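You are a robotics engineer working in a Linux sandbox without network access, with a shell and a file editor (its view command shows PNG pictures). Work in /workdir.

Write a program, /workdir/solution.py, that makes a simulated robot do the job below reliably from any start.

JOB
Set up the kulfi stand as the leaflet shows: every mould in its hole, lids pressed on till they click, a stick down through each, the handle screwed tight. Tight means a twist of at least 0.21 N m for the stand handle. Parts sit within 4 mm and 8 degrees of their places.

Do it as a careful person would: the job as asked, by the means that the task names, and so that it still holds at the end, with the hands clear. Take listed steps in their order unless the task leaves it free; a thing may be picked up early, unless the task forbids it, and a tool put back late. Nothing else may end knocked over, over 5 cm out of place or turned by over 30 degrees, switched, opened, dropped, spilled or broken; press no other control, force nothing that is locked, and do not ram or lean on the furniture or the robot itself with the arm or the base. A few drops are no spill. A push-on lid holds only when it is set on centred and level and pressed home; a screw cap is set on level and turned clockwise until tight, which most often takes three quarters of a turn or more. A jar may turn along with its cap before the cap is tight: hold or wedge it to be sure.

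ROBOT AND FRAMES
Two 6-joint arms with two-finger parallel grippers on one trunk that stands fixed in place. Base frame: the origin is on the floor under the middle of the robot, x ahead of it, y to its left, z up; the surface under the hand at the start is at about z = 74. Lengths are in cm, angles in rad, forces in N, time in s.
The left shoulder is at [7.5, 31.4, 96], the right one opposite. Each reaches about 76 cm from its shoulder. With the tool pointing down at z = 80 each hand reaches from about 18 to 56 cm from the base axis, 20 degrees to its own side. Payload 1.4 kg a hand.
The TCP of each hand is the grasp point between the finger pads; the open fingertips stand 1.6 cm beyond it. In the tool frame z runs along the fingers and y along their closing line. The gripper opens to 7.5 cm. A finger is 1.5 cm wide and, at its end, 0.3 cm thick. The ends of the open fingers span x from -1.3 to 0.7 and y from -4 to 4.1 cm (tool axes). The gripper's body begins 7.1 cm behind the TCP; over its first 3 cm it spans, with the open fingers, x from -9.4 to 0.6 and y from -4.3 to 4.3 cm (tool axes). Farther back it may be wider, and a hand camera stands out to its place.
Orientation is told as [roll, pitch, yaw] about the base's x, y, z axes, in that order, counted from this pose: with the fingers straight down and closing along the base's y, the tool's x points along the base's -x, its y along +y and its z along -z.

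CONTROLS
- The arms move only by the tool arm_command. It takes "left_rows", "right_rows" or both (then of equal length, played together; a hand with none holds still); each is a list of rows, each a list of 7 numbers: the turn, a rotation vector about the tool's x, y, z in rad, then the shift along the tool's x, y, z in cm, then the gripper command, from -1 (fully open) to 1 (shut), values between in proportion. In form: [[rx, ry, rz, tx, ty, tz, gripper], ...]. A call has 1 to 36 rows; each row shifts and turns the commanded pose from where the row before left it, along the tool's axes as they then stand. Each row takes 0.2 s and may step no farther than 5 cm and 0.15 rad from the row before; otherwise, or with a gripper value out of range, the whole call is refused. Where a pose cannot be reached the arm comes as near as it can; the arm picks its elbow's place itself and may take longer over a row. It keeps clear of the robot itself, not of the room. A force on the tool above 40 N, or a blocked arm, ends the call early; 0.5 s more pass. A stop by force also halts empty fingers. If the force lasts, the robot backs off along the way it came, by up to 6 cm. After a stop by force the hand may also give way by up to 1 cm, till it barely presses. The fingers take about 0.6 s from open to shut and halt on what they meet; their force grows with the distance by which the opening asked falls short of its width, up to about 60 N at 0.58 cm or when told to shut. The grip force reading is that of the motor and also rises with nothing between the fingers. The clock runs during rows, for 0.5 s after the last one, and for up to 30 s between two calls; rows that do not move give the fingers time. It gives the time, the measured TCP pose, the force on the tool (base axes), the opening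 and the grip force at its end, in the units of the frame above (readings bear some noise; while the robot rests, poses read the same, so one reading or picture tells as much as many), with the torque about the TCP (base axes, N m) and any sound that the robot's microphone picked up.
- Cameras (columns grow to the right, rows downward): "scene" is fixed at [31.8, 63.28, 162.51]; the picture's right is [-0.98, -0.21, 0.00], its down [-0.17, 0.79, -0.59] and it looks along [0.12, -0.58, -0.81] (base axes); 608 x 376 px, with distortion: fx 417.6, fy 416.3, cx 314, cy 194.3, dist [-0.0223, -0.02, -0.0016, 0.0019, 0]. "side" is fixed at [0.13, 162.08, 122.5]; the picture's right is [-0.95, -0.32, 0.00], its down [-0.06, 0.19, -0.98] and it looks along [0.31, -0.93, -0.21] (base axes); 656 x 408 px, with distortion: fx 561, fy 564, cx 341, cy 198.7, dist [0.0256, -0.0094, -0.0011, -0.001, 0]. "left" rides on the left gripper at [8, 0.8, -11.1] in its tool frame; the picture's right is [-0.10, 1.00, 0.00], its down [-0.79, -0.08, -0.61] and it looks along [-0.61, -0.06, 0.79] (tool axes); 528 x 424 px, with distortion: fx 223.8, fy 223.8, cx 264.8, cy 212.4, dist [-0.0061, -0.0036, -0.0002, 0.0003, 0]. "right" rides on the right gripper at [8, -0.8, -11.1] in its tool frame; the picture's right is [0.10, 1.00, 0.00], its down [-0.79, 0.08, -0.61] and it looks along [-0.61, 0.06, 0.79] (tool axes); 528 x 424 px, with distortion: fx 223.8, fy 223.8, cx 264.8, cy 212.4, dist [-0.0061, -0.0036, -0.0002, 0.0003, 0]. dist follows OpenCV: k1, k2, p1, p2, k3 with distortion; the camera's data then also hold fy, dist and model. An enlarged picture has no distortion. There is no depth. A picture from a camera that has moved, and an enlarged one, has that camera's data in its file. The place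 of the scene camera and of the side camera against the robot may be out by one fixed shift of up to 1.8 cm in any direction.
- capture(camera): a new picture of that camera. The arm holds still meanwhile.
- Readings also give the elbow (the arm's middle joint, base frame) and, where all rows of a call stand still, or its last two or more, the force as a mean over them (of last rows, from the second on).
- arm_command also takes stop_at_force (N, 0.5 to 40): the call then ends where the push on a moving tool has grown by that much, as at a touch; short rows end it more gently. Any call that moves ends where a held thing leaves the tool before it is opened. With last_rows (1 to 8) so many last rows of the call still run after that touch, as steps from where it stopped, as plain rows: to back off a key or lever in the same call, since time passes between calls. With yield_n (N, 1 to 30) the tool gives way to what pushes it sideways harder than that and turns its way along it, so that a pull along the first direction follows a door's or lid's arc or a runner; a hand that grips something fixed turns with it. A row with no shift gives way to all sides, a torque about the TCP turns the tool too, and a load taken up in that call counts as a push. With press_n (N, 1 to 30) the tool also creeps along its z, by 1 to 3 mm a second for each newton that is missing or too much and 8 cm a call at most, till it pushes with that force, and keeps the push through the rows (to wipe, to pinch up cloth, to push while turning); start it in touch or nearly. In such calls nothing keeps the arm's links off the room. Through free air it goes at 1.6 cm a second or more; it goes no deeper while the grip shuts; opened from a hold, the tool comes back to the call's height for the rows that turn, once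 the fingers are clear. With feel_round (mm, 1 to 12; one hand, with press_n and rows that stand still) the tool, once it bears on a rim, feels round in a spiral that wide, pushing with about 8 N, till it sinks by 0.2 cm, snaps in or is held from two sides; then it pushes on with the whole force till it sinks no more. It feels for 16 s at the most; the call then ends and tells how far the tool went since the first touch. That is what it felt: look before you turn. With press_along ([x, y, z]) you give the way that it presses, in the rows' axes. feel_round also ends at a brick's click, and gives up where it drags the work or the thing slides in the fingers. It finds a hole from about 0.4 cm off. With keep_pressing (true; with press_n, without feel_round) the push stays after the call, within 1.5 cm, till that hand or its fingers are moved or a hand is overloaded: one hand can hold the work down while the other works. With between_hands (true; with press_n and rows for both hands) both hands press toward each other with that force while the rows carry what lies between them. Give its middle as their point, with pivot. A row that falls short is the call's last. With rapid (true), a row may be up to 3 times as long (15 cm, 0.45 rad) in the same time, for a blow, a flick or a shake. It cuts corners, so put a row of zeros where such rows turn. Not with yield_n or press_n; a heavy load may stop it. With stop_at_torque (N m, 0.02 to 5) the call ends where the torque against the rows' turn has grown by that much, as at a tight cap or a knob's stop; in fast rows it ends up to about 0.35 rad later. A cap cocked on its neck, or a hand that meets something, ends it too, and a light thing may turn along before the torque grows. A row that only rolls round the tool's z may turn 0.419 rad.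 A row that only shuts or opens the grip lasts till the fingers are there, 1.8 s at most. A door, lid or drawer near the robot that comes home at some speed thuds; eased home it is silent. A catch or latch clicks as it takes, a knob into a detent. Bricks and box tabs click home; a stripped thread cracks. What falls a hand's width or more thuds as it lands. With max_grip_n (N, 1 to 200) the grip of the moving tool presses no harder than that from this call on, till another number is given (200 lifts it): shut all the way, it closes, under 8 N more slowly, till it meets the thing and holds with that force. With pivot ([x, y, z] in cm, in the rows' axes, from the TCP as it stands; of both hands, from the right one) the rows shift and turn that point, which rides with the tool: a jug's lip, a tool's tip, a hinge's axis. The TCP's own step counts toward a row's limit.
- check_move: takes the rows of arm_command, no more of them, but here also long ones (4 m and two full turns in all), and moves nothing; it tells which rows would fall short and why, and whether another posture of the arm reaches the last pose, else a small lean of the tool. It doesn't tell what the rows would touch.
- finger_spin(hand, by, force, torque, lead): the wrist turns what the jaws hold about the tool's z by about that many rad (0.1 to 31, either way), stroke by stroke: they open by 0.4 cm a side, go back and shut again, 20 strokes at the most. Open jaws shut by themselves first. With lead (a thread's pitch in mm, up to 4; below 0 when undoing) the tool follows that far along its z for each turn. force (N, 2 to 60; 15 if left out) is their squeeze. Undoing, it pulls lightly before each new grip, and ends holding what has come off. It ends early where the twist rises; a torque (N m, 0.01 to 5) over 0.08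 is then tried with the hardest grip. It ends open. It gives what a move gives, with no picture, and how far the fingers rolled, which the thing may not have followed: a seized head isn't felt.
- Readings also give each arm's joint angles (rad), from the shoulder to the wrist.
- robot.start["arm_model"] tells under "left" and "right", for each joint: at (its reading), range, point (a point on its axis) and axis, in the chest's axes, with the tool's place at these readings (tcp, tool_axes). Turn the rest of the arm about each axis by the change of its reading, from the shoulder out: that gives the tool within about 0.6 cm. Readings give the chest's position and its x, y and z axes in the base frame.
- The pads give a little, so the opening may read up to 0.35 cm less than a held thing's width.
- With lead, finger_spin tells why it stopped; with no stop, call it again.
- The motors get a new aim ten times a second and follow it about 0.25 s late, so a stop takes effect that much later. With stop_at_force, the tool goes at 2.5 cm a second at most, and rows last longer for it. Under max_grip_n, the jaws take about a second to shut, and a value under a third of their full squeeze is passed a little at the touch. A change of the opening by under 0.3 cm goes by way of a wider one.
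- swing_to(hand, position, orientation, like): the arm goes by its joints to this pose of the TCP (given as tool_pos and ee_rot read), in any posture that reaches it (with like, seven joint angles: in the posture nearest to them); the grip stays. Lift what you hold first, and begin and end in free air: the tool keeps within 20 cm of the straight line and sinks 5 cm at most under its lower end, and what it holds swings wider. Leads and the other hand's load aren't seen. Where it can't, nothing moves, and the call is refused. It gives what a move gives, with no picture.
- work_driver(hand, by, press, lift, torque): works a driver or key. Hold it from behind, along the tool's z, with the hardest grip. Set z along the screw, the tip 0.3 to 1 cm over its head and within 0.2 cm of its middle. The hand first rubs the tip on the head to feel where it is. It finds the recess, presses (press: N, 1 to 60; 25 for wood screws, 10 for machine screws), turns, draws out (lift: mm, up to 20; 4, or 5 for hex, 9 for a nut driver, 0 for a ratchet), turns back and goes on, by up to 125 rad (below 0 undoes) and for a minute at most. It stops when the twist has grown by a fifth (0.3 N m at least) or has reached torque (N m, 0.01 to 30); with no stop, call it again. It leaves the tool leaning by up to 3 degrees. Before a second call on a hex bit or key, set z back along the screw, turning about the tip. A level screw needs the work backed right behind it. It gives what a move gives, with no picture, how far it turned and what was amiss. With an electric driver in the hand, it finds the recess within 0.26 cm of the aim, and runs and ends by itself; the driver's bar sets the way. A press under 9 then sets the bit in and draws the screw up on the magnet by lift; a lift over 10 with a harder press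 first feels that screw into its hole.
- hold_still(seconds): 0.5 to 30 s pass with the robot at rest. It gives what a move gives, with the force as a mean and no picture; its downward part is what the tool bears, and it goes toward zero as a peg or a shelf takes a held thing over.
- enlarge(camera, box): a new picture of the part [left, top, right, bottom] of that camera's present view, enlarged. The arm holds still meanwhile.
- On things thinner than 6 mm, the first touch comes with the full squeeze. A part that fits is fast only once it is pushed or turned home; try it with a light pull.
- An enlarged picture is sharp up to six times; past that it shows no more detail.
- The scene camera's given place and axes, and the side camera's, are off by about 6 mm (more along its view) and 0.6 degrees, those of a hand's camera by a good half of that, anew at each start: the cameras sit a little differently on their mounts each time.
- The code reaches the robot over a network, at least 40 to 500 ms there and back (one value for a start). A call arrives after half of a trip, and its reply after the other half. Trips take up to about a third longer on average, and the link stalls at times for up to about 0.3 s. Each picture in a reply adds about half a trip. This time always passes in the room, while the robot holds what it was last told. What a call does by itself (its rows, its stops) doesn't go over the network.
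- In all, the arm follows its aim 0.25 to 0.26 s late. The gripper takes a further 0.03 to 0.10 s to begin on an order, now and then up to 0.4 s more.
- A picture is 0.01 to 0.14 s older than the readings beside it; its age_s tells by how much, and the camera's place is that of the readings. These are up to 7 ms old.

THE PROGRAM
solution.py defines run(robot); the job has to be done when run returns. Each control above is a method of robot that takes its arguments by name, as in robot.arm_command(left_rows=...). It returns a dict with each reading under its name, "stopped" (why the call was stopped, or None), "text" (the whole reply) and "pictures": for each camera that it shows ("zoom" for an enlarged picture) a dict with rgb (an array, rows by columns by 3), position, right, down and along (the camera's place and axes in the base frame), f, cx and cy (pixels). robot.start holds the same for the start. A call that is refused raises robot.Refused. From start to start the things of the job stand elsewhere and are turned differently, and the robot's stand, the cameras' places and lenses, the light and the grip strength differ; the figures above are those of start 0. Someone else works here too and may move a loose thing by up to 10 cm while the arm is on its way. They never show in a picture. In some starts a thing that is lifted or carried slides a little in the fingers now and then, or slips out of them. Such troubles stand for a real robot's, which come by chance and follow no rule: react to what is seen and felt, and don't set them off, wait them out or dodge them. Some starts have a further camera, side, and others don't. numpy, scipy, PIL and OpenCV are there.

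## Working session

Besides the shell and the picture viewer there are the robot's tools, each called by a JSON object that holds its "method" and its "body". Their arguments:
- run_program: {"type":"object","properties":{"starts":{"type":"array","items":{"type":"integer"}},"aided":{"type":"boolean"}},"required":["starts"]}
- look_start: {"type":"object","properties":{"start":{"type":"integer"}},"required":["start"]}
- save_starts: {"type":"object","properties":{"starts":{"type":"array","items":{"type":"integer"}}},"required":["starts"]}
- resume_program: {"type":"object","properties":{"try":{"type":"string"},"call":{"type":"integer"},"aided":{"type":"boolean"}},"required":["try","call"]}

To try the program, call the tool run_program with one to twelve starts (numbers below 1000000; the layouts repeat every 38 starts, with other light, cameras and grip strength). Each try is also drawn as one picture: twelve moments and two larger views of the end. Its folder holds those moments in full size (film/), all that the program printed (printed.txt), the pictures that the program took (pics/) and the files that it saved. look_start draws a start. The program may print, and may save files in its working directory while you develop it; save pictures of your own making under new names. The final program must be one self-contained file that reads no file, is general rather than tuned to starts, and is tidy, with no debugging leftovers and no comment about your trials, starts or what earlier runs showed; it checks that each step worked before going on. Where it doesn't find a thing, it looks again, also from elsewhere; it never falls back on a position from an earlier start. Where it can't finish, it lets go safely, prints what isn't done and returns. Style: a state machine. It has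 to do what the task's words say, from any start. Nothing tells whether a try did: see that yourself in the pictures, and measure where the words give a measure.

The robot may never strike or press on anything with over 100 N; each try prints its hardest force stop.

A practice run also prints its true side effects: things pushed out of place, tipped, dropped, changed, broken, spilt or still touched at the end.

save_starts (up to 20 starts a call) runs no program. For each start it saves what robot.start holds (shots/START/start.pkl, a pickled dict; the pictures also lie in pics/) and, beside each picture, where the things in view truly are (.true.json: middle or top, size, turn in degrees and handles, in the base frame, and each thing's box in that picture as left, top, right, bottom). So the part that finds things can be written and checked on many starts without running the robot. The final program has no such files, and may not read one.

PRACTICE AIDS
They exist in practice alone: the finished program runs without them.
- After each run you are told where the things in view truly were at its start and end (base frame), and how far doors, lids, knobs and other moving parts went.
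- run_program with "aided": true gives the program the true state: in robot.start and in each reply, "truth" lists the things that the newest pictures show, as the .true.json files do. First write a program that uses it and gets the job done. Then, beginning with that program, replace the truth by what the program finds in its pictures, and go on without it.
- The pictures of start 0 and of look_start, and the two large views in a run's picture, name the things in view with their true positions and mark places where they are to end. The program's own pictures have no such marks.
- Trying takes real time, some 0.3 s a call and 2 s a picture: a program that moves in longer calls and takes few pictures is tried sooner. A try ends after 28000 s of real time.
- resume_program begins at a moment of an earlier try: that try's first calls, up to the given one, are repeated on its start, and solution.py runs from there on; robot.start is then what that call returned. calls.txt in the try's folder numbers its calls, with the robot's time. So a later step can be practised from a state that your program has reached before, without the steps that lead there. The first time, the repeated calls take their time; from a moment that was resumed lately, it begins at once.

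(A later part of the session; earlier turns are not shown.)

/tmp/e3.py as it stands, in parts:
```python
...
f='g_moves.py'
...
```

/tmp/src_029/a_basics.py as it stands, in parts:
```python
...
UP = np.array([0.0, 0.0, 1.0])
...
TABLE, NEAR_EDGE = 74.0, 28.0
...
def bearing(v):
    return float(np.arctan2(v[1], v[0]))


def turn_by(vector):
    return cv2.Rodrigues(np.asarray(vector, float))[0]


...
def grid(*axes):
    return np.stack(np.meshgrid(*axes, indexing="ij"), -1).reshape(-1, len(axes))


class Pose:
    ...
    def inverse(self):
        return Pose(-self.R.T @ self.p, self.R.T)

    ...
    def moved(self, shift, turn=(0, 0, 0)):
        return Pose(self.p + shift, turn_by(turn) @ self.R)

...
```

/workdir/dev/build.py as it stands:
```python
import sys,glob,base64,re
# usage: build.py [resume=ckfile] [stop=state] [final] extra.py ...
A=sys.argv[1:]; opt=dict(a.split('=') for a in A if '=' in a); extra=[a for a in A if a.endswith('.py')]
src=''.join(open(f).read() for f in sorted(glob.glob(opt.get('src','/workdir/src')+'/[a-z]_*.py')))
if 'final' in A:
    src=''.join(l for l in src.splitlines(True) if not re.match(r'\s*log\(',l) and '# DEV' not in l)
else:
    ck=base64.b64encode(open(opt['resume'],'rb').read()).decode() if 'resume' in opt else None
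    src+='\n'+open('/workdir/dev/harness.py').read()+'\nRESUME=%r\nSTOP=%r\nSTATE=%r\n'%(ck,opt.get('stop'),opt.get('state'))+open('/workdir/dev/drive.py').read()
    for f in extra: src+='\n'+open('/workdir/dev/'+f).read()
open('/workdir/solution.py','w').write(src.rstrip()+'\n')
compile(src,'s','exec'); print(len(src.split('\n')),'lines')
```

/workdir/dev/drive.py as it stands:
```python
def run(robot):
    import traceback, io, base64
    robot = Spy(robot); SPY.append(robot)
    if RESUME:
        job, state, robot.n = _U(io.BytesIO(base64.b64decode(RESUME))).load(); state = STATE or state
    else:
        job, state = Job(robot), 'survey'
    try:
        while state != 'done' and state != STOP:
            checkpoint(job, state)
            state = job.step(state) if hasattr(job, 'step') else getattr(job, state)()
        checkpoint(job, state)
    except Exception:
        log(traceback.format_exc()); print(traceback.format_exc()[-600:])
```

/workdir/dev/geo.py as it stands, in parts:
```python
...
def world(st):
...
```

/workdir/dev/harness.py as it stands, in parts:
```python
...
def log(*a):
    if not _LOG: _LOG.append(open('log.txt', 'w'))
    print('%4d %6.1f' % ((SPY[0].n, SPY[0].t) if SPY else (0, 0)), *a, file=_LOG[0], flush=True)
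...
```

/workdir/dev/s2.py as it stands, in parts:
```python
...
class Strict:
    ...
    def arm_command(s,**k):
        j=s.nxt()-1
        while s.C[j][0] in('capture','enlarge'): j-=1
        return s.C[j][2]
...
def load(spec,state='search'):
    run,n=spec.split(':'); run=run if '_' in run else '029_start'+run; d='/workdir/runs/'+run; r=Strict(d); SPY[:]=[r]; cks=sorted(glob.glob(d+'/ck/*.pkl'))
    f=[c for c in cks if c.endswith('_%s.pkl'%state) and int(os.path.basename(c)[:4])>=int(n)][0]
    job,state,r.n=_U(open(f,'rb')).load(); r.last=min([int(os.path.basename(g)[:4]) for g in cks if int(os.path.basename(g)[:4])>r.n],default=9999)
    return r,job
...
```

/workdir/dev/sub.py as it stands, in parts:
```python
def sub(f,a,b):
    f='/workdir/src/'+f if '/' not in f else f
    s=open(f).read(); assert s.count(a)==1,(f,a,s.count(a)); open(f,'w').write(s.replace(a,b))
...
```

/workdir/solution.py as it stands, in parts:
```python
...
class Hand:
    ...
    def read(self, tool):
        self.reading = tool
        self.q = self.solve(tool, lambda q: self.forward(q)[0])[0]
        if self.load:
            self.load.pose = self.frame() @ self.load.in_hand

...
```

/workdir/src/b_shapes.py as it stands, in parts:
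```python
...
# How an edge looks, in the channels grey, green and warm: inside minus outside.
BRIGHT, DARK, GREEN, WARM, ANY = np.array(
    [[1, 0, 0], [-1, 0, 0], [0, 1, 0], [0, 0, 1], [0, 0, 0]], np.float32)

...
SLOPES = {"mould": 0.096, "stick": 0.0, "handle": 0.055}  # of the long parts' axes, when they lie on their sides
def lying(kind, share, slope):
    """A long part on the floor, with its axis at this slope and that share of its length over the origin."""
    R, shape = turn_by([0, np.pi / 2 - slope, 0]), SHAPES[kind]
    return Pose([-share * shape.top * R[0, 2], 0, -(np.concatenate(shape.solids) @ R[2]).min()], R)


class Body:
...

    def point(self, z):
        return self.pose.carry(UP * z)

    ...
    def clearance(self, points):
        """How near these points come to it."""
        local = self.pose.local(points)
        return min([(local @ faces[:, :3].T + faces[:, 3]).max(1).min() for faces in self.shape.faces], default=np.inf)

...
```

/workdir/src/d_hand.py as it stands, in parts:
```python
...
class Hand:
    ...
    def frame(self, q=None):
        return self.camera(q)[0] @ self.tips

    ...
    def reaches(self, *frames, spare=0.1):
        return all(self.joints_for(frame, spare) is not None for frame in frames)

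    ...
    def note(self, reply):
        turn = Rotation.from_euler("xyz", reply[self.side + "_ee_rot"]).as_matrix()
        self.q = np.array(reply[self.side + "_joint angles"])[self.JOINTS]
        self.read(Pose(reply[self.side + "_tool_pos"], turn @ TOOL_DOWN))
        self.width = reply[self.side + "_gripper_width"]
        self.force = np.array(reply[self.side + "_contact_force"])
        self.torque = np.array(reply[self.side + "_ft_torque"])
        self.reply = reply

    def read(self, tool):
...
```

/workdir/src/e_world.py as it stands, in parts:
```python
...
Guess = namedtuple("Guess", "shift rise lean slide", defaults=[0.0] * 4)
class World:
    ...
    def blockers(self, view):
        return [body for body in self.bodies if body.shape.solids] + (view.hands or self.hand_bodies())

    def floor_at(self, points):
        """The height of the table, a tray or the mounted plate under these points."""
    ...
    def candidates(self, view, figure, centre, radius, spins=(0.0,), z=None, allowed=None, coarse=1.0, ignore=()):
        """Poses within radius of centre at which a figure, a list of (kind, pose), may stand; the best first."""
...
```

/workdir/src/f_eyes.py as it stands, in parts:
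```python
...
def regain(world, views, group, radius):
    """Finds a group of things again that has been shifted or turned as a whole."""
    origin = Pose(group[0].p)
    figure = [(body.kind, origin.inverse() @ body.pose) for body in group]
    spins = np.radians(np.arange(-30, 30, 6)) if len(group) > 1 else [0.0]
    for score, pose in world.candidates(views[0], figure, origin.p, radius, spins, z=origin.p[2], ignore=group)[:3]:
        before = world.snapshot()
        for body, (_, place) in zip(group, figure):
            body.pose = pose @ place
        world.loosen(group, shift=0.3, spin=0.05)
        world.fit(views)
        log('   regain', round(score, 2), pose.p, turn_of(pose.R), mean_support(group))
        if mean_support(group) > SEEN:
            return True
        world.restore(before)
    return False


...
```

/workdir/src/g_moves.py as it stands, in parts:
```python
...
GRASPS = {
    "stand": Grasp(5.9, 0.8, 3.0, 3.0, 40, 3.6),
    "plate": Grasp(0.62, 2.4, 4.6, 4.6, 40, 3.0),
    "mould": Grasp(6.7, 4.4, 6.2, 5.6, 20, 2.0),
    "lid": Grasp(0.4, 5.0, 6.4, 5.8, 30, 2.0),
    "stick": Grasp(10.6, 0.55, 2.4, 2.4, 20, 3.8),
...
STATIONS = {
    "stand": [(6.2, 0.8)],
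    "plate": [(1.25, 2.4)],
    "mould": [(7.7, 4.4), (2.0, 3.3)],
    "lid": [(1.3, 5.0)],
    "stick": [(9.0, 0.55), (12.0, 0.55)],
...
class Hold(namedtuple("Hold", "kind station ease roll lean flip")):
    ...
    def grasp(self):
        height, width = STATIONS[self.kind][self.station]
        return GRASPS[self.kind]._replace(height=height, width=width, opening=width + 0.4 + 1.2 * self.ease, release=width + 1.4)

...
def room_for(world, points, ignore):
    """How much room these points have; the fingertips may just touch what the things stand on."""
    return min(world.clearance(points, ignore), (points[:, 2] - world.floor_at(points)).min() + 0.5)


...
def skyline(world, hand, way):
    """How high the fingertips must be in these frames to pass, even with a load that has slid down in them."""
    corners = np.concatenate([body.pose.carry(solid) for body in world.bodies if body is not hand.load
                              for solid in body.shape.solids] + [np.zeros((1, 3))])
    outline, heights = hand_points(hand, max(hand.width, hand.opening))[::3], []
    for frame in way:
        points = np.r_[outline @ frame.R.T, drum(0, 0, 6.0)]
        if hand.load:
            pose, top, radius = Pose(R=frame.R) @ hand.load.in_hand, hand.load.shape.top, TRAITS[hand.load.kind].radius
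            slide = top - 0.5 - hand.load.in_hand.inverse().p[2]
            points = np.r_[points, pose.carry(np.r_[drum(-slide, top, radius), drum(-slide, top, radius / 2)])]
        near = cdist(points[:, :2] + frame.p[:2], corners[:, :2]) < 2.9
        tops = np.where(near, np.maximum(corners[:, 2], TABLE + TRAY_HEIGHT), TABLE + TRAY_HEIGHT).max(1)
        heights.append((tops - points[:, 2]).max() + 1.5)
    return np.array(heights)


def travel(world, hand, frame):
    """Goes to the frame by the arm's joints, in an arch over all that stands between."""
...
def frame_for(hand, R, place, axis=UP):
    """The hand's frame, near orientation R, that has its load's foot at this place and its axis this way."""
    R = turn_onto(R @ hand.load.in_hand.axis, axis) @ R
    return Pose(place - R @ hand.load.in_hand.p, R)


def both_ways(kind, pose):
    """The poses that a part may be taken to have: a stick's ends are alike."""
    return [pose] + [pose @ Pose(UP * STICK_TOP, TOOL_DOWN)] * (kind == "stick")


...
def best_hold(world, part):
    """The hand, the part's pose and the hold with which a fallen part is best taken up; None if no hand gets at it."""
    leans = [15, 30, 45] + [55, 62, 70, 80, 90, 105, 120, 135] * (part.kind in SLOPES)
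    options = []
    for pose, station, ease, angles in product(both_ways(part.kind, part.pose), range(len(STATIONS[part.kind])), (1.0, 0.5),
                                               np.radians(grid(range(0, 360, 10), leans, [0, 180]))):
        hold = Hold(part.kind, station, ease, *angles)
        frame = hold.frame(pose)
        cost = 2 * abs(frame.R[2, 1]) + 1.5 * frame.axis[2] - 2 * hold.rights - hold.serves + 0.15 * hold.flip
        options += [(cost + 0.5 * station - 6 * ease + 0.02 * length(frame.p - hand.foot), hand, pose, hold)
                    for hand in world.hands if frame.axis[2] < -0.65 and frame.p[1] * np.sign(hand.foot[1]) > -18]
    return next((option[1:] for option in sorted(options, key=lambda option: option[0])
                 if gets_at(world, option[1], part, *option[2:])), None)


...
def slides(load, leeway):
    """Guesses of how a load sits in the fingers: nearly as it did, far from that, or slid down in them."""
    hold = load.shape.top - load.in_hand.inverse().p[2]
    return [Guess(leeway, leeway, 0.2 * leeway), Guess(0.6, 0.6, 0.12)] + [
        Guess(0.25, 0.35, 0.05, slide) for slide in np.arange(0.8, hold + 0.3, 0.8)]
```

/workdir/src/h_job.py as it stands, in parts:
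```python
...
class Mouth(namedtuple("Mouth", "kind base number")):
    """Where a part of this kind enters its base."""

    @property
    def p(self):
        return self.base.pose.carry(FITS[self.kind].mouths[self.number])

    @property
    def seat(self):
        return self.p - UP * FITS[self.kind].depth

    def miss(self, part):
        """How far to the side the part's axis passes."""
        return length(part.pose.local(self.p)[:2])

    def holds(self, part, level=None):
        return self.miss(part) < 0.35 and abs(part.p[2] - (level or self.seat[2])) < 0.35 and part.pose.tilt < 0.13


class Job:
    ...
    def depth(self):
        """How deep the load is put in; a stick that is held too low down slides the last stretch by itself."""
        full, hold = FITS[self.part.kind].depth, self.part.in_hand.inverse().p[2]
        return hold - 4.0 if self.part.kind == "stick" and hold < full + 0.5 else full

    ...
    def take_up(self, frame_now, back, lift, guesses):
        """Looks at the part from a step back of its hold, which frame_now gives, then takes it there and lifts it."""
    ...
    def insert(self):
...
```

```bash
cd /workdir; cat > dev/lint.py <<'EOF'
import ast,sys,re,collections
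src=open('/workdir/solution.py').read(); t=ast.parse(src)
for i,l in enumerate(src.split('\n'),1):
    if len(l)>120: print('long',i,len(l),l.strip()[:150])
    if l!=l.rstrip(): print('trail',i)
loads=collections.Counter()
for n in ast.walk(t):
    if isinstance(n,ast.Name) and isinstance(n.ctx,ast.Load): loads[n.id]+=1
    if isinstance(n,ast.Attribute) and isinstance(n.ctx,ast.Load): loads['.'+n.attr]+=1
    if isinstance(n,ast.Constant) and isinstance(n.value,str): loads['.'+n.value]+=1
for n in t.body:
    if isinstance(n,(ast.FunctionDef,ast.ClassDef)) and not loads[n.name] and n.name!='run': print('unused def',n.name)
    if isinstance(n,ast.ClassDef):
        for m in n.body:
            if isinstance(m,ast.FunctionDef) and not loads['.'+m.name] and not m.name.startswith('__'): print('unused method',n.name,m.name)
    if isinstance(n,(ast.Import,ast.ImportFrom)):
        for a in n.names:
            if not loads[a.asname or a.name]: print('unused import',a.name)
    if isinstance(n,ast.Assign):
        for x in ast.walk(n):
            if isinstance(x,ast.Name) and isinstance(x.ctx,ast.Store) and not loads[x.id]: print('unused const',x.id)
for n in ast.walk(t):
    if isinstance(n,ast.Attribute) and isinstance(n.ctx,ast.Store) and not loads['.'+n.attr]: print('unused attr',n.attr,n.lineno)
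    if isinstance(n,ast.FunctionDef):
        st={x.id for x in ast.walk(n) if isinstance(x,ast.Name) and isinstance(x.ctx,ast.Store)}|{a.arg for a in n.args.args}
        ld={x.id for x in ast.walk(n) if isinstance(x,ast.Name) and isinstance(x.ctx,ast.Load)}
        for v in st-ld-{'_','self'}: print('unused local',n.name,v)
import builtins
glob={x.id for n in t.body if isinstance(n,ast.Assign) for x in ast.walk(n) if isinstance(x,ast.Name) and isinstance(x.ctx,ast.Store)}|{n.name for n in t.body if isinstance(n,(ast.FunctionDef,ast.ClassDef))}|{(a.asname or a.name) for n in t.body if isinstance(n,(ast.Import,ast.ImportFrom)) for a in n.names}|set(dir(builtins))
def check(f,outer):
    st={x.id for x in ast.walk(f) if isinstance(x,ast.Name) and isinstance(x.ctx,ast.Store)}|{a.arg for x in ast.walk(f) if isinstance(x,ast.arguments) for a in x.args+[y for y in (x.vararg,x.kwarg) if y]+x.kwonlyargs}|{x.name for x in ast.walk(f) if isinstance(x,(ast.FunctionDef,ast.ExceptHandler))}
    for x in ast.walk(f):
        if isinstance(x,ast.Name) and isinstance(x.ctx,ast.Load) and x.id not in st|outer: print('UNDEFINED',f.name,x.id)
for n in t.body:
    if isinstance(n,ast.FunctionDef): check(n,glob)
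    if isinstance(n,ast.ClassDef):
        for m in n.body:
            if isinstance(m,ast.FunctionDef): check(m,glob)
EOF
python dev/build.py final; python dev/lint.py
```

```text
1905 lines
long 642 122 reply = self.robot.arm_command(**{self.side + "_rows": [[*map(float, row), grip] for row in rows]}, **options)
long 658 121 """In free air: whether the robot's aim has parted from the sum of the rows, as it may after a row fell short."""
long 929 122 blockers = [b for b in self.blockers(view) if b not in ignore and (b.holder or b.mouth or b.kind != figure[0][0])]
long 1038 123 """The distinct parts that fits from these poses bear out. A gleam can mislead a fit, so each is redone from beside."""
long 1135 123 # For a standing part: the height of the fingertips, its width there, the openings before and after, the squeeze, the lift.
long 1165 129 return GRASPS[self.kind]._replace(height=height, width=width, opening=width + 0.4 + 1.2 * self.ease, release=width + 1.4)
long 1299 124 for pose, station, ease, angles in product(both_ways(part.kind, part.pose), range(len(STATIONS[part.kind])), (1.0, 0.5),
long 1334 125 pose = Pose(spot, turn_by(UP * bearing(near @ load.in_hand.axis))) @ lying(load.kind, 0.5, SLOPES[load.kind])
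long 1342 125 if not np.ptp(world.floor_at(outline)) and outline[:, 0].min() > NEAR_EDGE and room_for(world, there, [load]) > 0.2 \
long 1348 125 """Where to set the load down: upright if that is asked and may be, else lying, if possible so that it can be righted."""
long 1410 121 # In the leaflet's order: the part that has the mouths, where they are, how deep the part goes, how true the aim must be.
long 1621 125 return self.take_up(lambda: Pose(part.point(grasp.height), self.frame.R), UP * (part.shape.top - grasp.height + 2.0),
long 1655 121 travel(self.world, hand, frame_for(hand, R, mouth.p + UP * (part.shape.top - part.in_hand.inverse().p[2] + 1.0)))
long 1801 123 """Wide and enlarged pictures of a place from several sides, to keep; moulds that they disprove are missing too."""
unused const BRIGHT
unused local regain score
unused attr reply 595
```

```bash
cd /workdir; cat dev/sub.py; cat > /tmp/ed.py <<'EOF'
import sys; sys.path.insert(0,'/workdir/dev')
from sub import *
sub('d_hand.py','''            reply = self.robot.arm_command(**{self.side + "_rows": [[*map(float, row), grip] for row in rows]}, **options)
''','''            rows = [[*map(float, row), grip] for row in rows]
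            reply = self.robot.arm_command(**{self.side + "_rows": rows}, **options)
''')
sub('d_hand.py','''"""In free air: whether the robot's aim has parted from the sum of the rows, as it may after a row fell short."""''',
'''"""In free air: whether the robot's aim has parted from the sum of the rows, as after a row that fell short."""''')
sub('d_hand.py','''        self.reply = reply
''','''        self.reply = reply  # DEV
''')
sub('e_world.py','''        blockers = [b for b in self.blockers(view) if b not in ignore and (b.holder or b.mouth or b.kind != figure[0][0])]
''','''        blockers = [body for body in self.blockers(view)
                    if body not in ignore and (body.holder or body.mouth or body.kind != figure[0][0])]
''')
sub('f_eyes.py','''"""The distinct parts that fits from these poses bear out. A gleam can mislead a fit, so each is redone from beside."""''',
'''"""The distinct parts that fits from these poses give. A gleam can mislead a fit, so each is redone from beside."""''')
sub('f_eyes.py','''    for score, pose in world.candidates(views[0], figure''','''    for _, pose in world.candidates(views[0], figure''')
sub('f_eyes.py',"log('   regain', round(score, 2), pose.p","log('   regain', round(_, 2), pose.p")
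sub('g_moves.py','''# For a standing part: the height of the fingertips, its width there, the openings before and after, the squeeze, the lift.''',
'''# For a standing part: the fingertips' height, its width there, the openings before and after, the squeeze, the lift.''')
sub('g_moves.py','''        return GRASPS[self.kind]._replace(height=height, width=width, opening=width + 0.4 + 1.2 * self.ease, release=width + 1.4)
''','''        return GRASPS[self.kind]._replace(height=height, width=width, opening=width + 0.4 + 1.2 * self.ease,
                                          release=width + 1.4)
''')
sub('g_moves.py','''    options = []
    for pose, station, ease, angles in product(both_ways(part.kind, part.pose), range(len(STATIONS[part.kind])), (1.0, 0.5),
                                               np.radians(grid(range(0, 360, 10), leans, [0, 180]))):
''','''    stations, turns = range(len(STATIONS[part.kind])), np.radians(grid(range(0, 360, 10), leans, [0, 180]))
    options = []
    for pose, station, ease, angles in product(both_ways(part.kind, part.pose), stations, (1.0, 0.5), turns):
''')
sub('g_moves.py','''                pose = Pose(spot, turn_by(UP * bearing(near @ load.in_hand.axis))) @ lying(load.kind, 0.5, SLOPES[load.kind])
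''','''                along = turn_by(UP * bearing(near @ load.in_hand.axis))
                pose = Pose(spot, along) @ lying(load.kind, 0.5, SLOPES[load.kind])
''')
sub('g_moves.py','''        if not np.ptp(world.floor_at(outline)) and outline[:, 0].min() > NEAR_EDGE and room_for(world, there, [load]) > 0.2 \\
                and world.clearance(np.r_[there, outline], [load]) > 0.8 and hand.reaches(frame, frame.moved(UP * 6)):
''','''        if (not np.ptp(world.floor_at(outline)) and outline[:, 0].min() > NEAR_EDGE
                and room_for(world, there, [load]) > 0.2 and world.clearance(np.r_[there, outline], [load]) > 0.8
                and hand.reaches(frame, frame.moved(UP * 6))):
''')
sub('g_moves.py','''"""Where to set the load down: upright if that is asked and may be, else lying, if possible so that it can be righted."""''',
'''"""Where to set the load down: upright if asked and possible, else lying, at best so that it can be righted."""''')
sub('h_job.py','''# In the leaflet's order: the part that has the mouths, where they are, how deep the part goes, how true the aim must be.''',
'''# In the leaflet's order: the part with the mouths, where they are, how deep the part goes, how true the aim must be.''')
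sub('h_job.py','''        return self.take_up(lambda: Pose(part.point(grasp.height), self.frame.R), UP * (part.shape.top - grasp.height + 2.0),
                            grasp.lift, [Guess(shift=0.15), Guess(shift=0.7, lean=0.08)])
''','''        return self.take_up(lambda: Pose(part.point(grasp.height), self.frame.R),
                            UP * (part.shape.top - grasp.height + 2.0), grasp.lift,
                            [Guess(shift=0.15), Guess(shift=0.7, lean=0.08)])
''')
sub('h_job.py','''        travel(self.world, hand, frame_for(hand, R, mouth.p + UP * (part.shape.top - part.in_hand.inverse().p[2] + 1.0)))
''','''        travel(self.world, hand, frame_for(hand, R, mouth.p + UP * (part.shape.top - part.held_at + 1.0)))
''')
sub('h_job.py','''"""Wide and enlarged pictures of a place from several sides, to keep; moulds that they disprove are missing too."""''',
'''"""Wide and enlarged pictures of a place from several sides; moulds that they disprove are missing too."""''')
sub('h_job.py','''FITS[self.part.kind].depth, self.part.in_hand.inverse().p[2]''','''FITS[self.part.kind].depth, self.part.held_at''')
sub('g_moves.py','''slide = top - 0.5 - hand.load.in_hand.inverse().p[2]''','''slide = top - 0.5 - hand.load.held_at''')
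sub('g_moves.py','''hold = load.shape.top - load.in_hand.inverse().p[2]''','''hold = load.shape.top - load.held_at''')
sub('b_shapes.py','''    def point(self, z):
''','''    @property
    def held_at(self):
        """How far above its foot the fingertips are."""
        return self.in_hand.inverse().p[2]

    def point(self, z):
''')
sub('b_shapes.py','''BRIGHT, DARK, GREEN, WARM, ANY = np.array(
    [[1, 0, 0], [-1, 0, 0], [0, 1, 0], [0, 0, 1], [0, 0, 0]], np.float32)''','''DARK, GREEN, WARM, ANY = np.array([[-1, 0, 0], [0, 1, 0], [0, 0, 1], [0, 0, 0]], np.float32)''')
EOF
python /tmp/ed.py; grep -n "BRIGHT" src/*.py dev/*.py | head; python dev/build.py final; python dev/lint.py
```

```text
def sub(f,a,b):
    f='/workdir/src/'+f if '/' not in f else f
    s=open(f).read(); assert s.count(a)==1,(f,a,s.count(a)); open(f,'w').write(s.replace(a,b))
def between(f,a,b,new):
    f='/workdir/src/'+f; s=open(f).read(); i=s.index(a); j=s.index(b,i) if b else len(s); open(f,'w').write(s[:i]+new+s[j:])
1914 lines
```

```bash
cd /workdir; export OMP_NUM_THREADS=1; python dev/build.py; grep -c "DEV DROP" solution.py; timeout 250 python dev/mock.py 21 2>&1 | tail -2; python dev/build.py; rm -rf /tmp/src_030; cp -r src /tmp/src_030
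```

```text
2023 lines
0
the stand is set up; the handle bore a twist of 0.50 N m
21 calls 554 pics 167 time 701 due None
2023 lines
```

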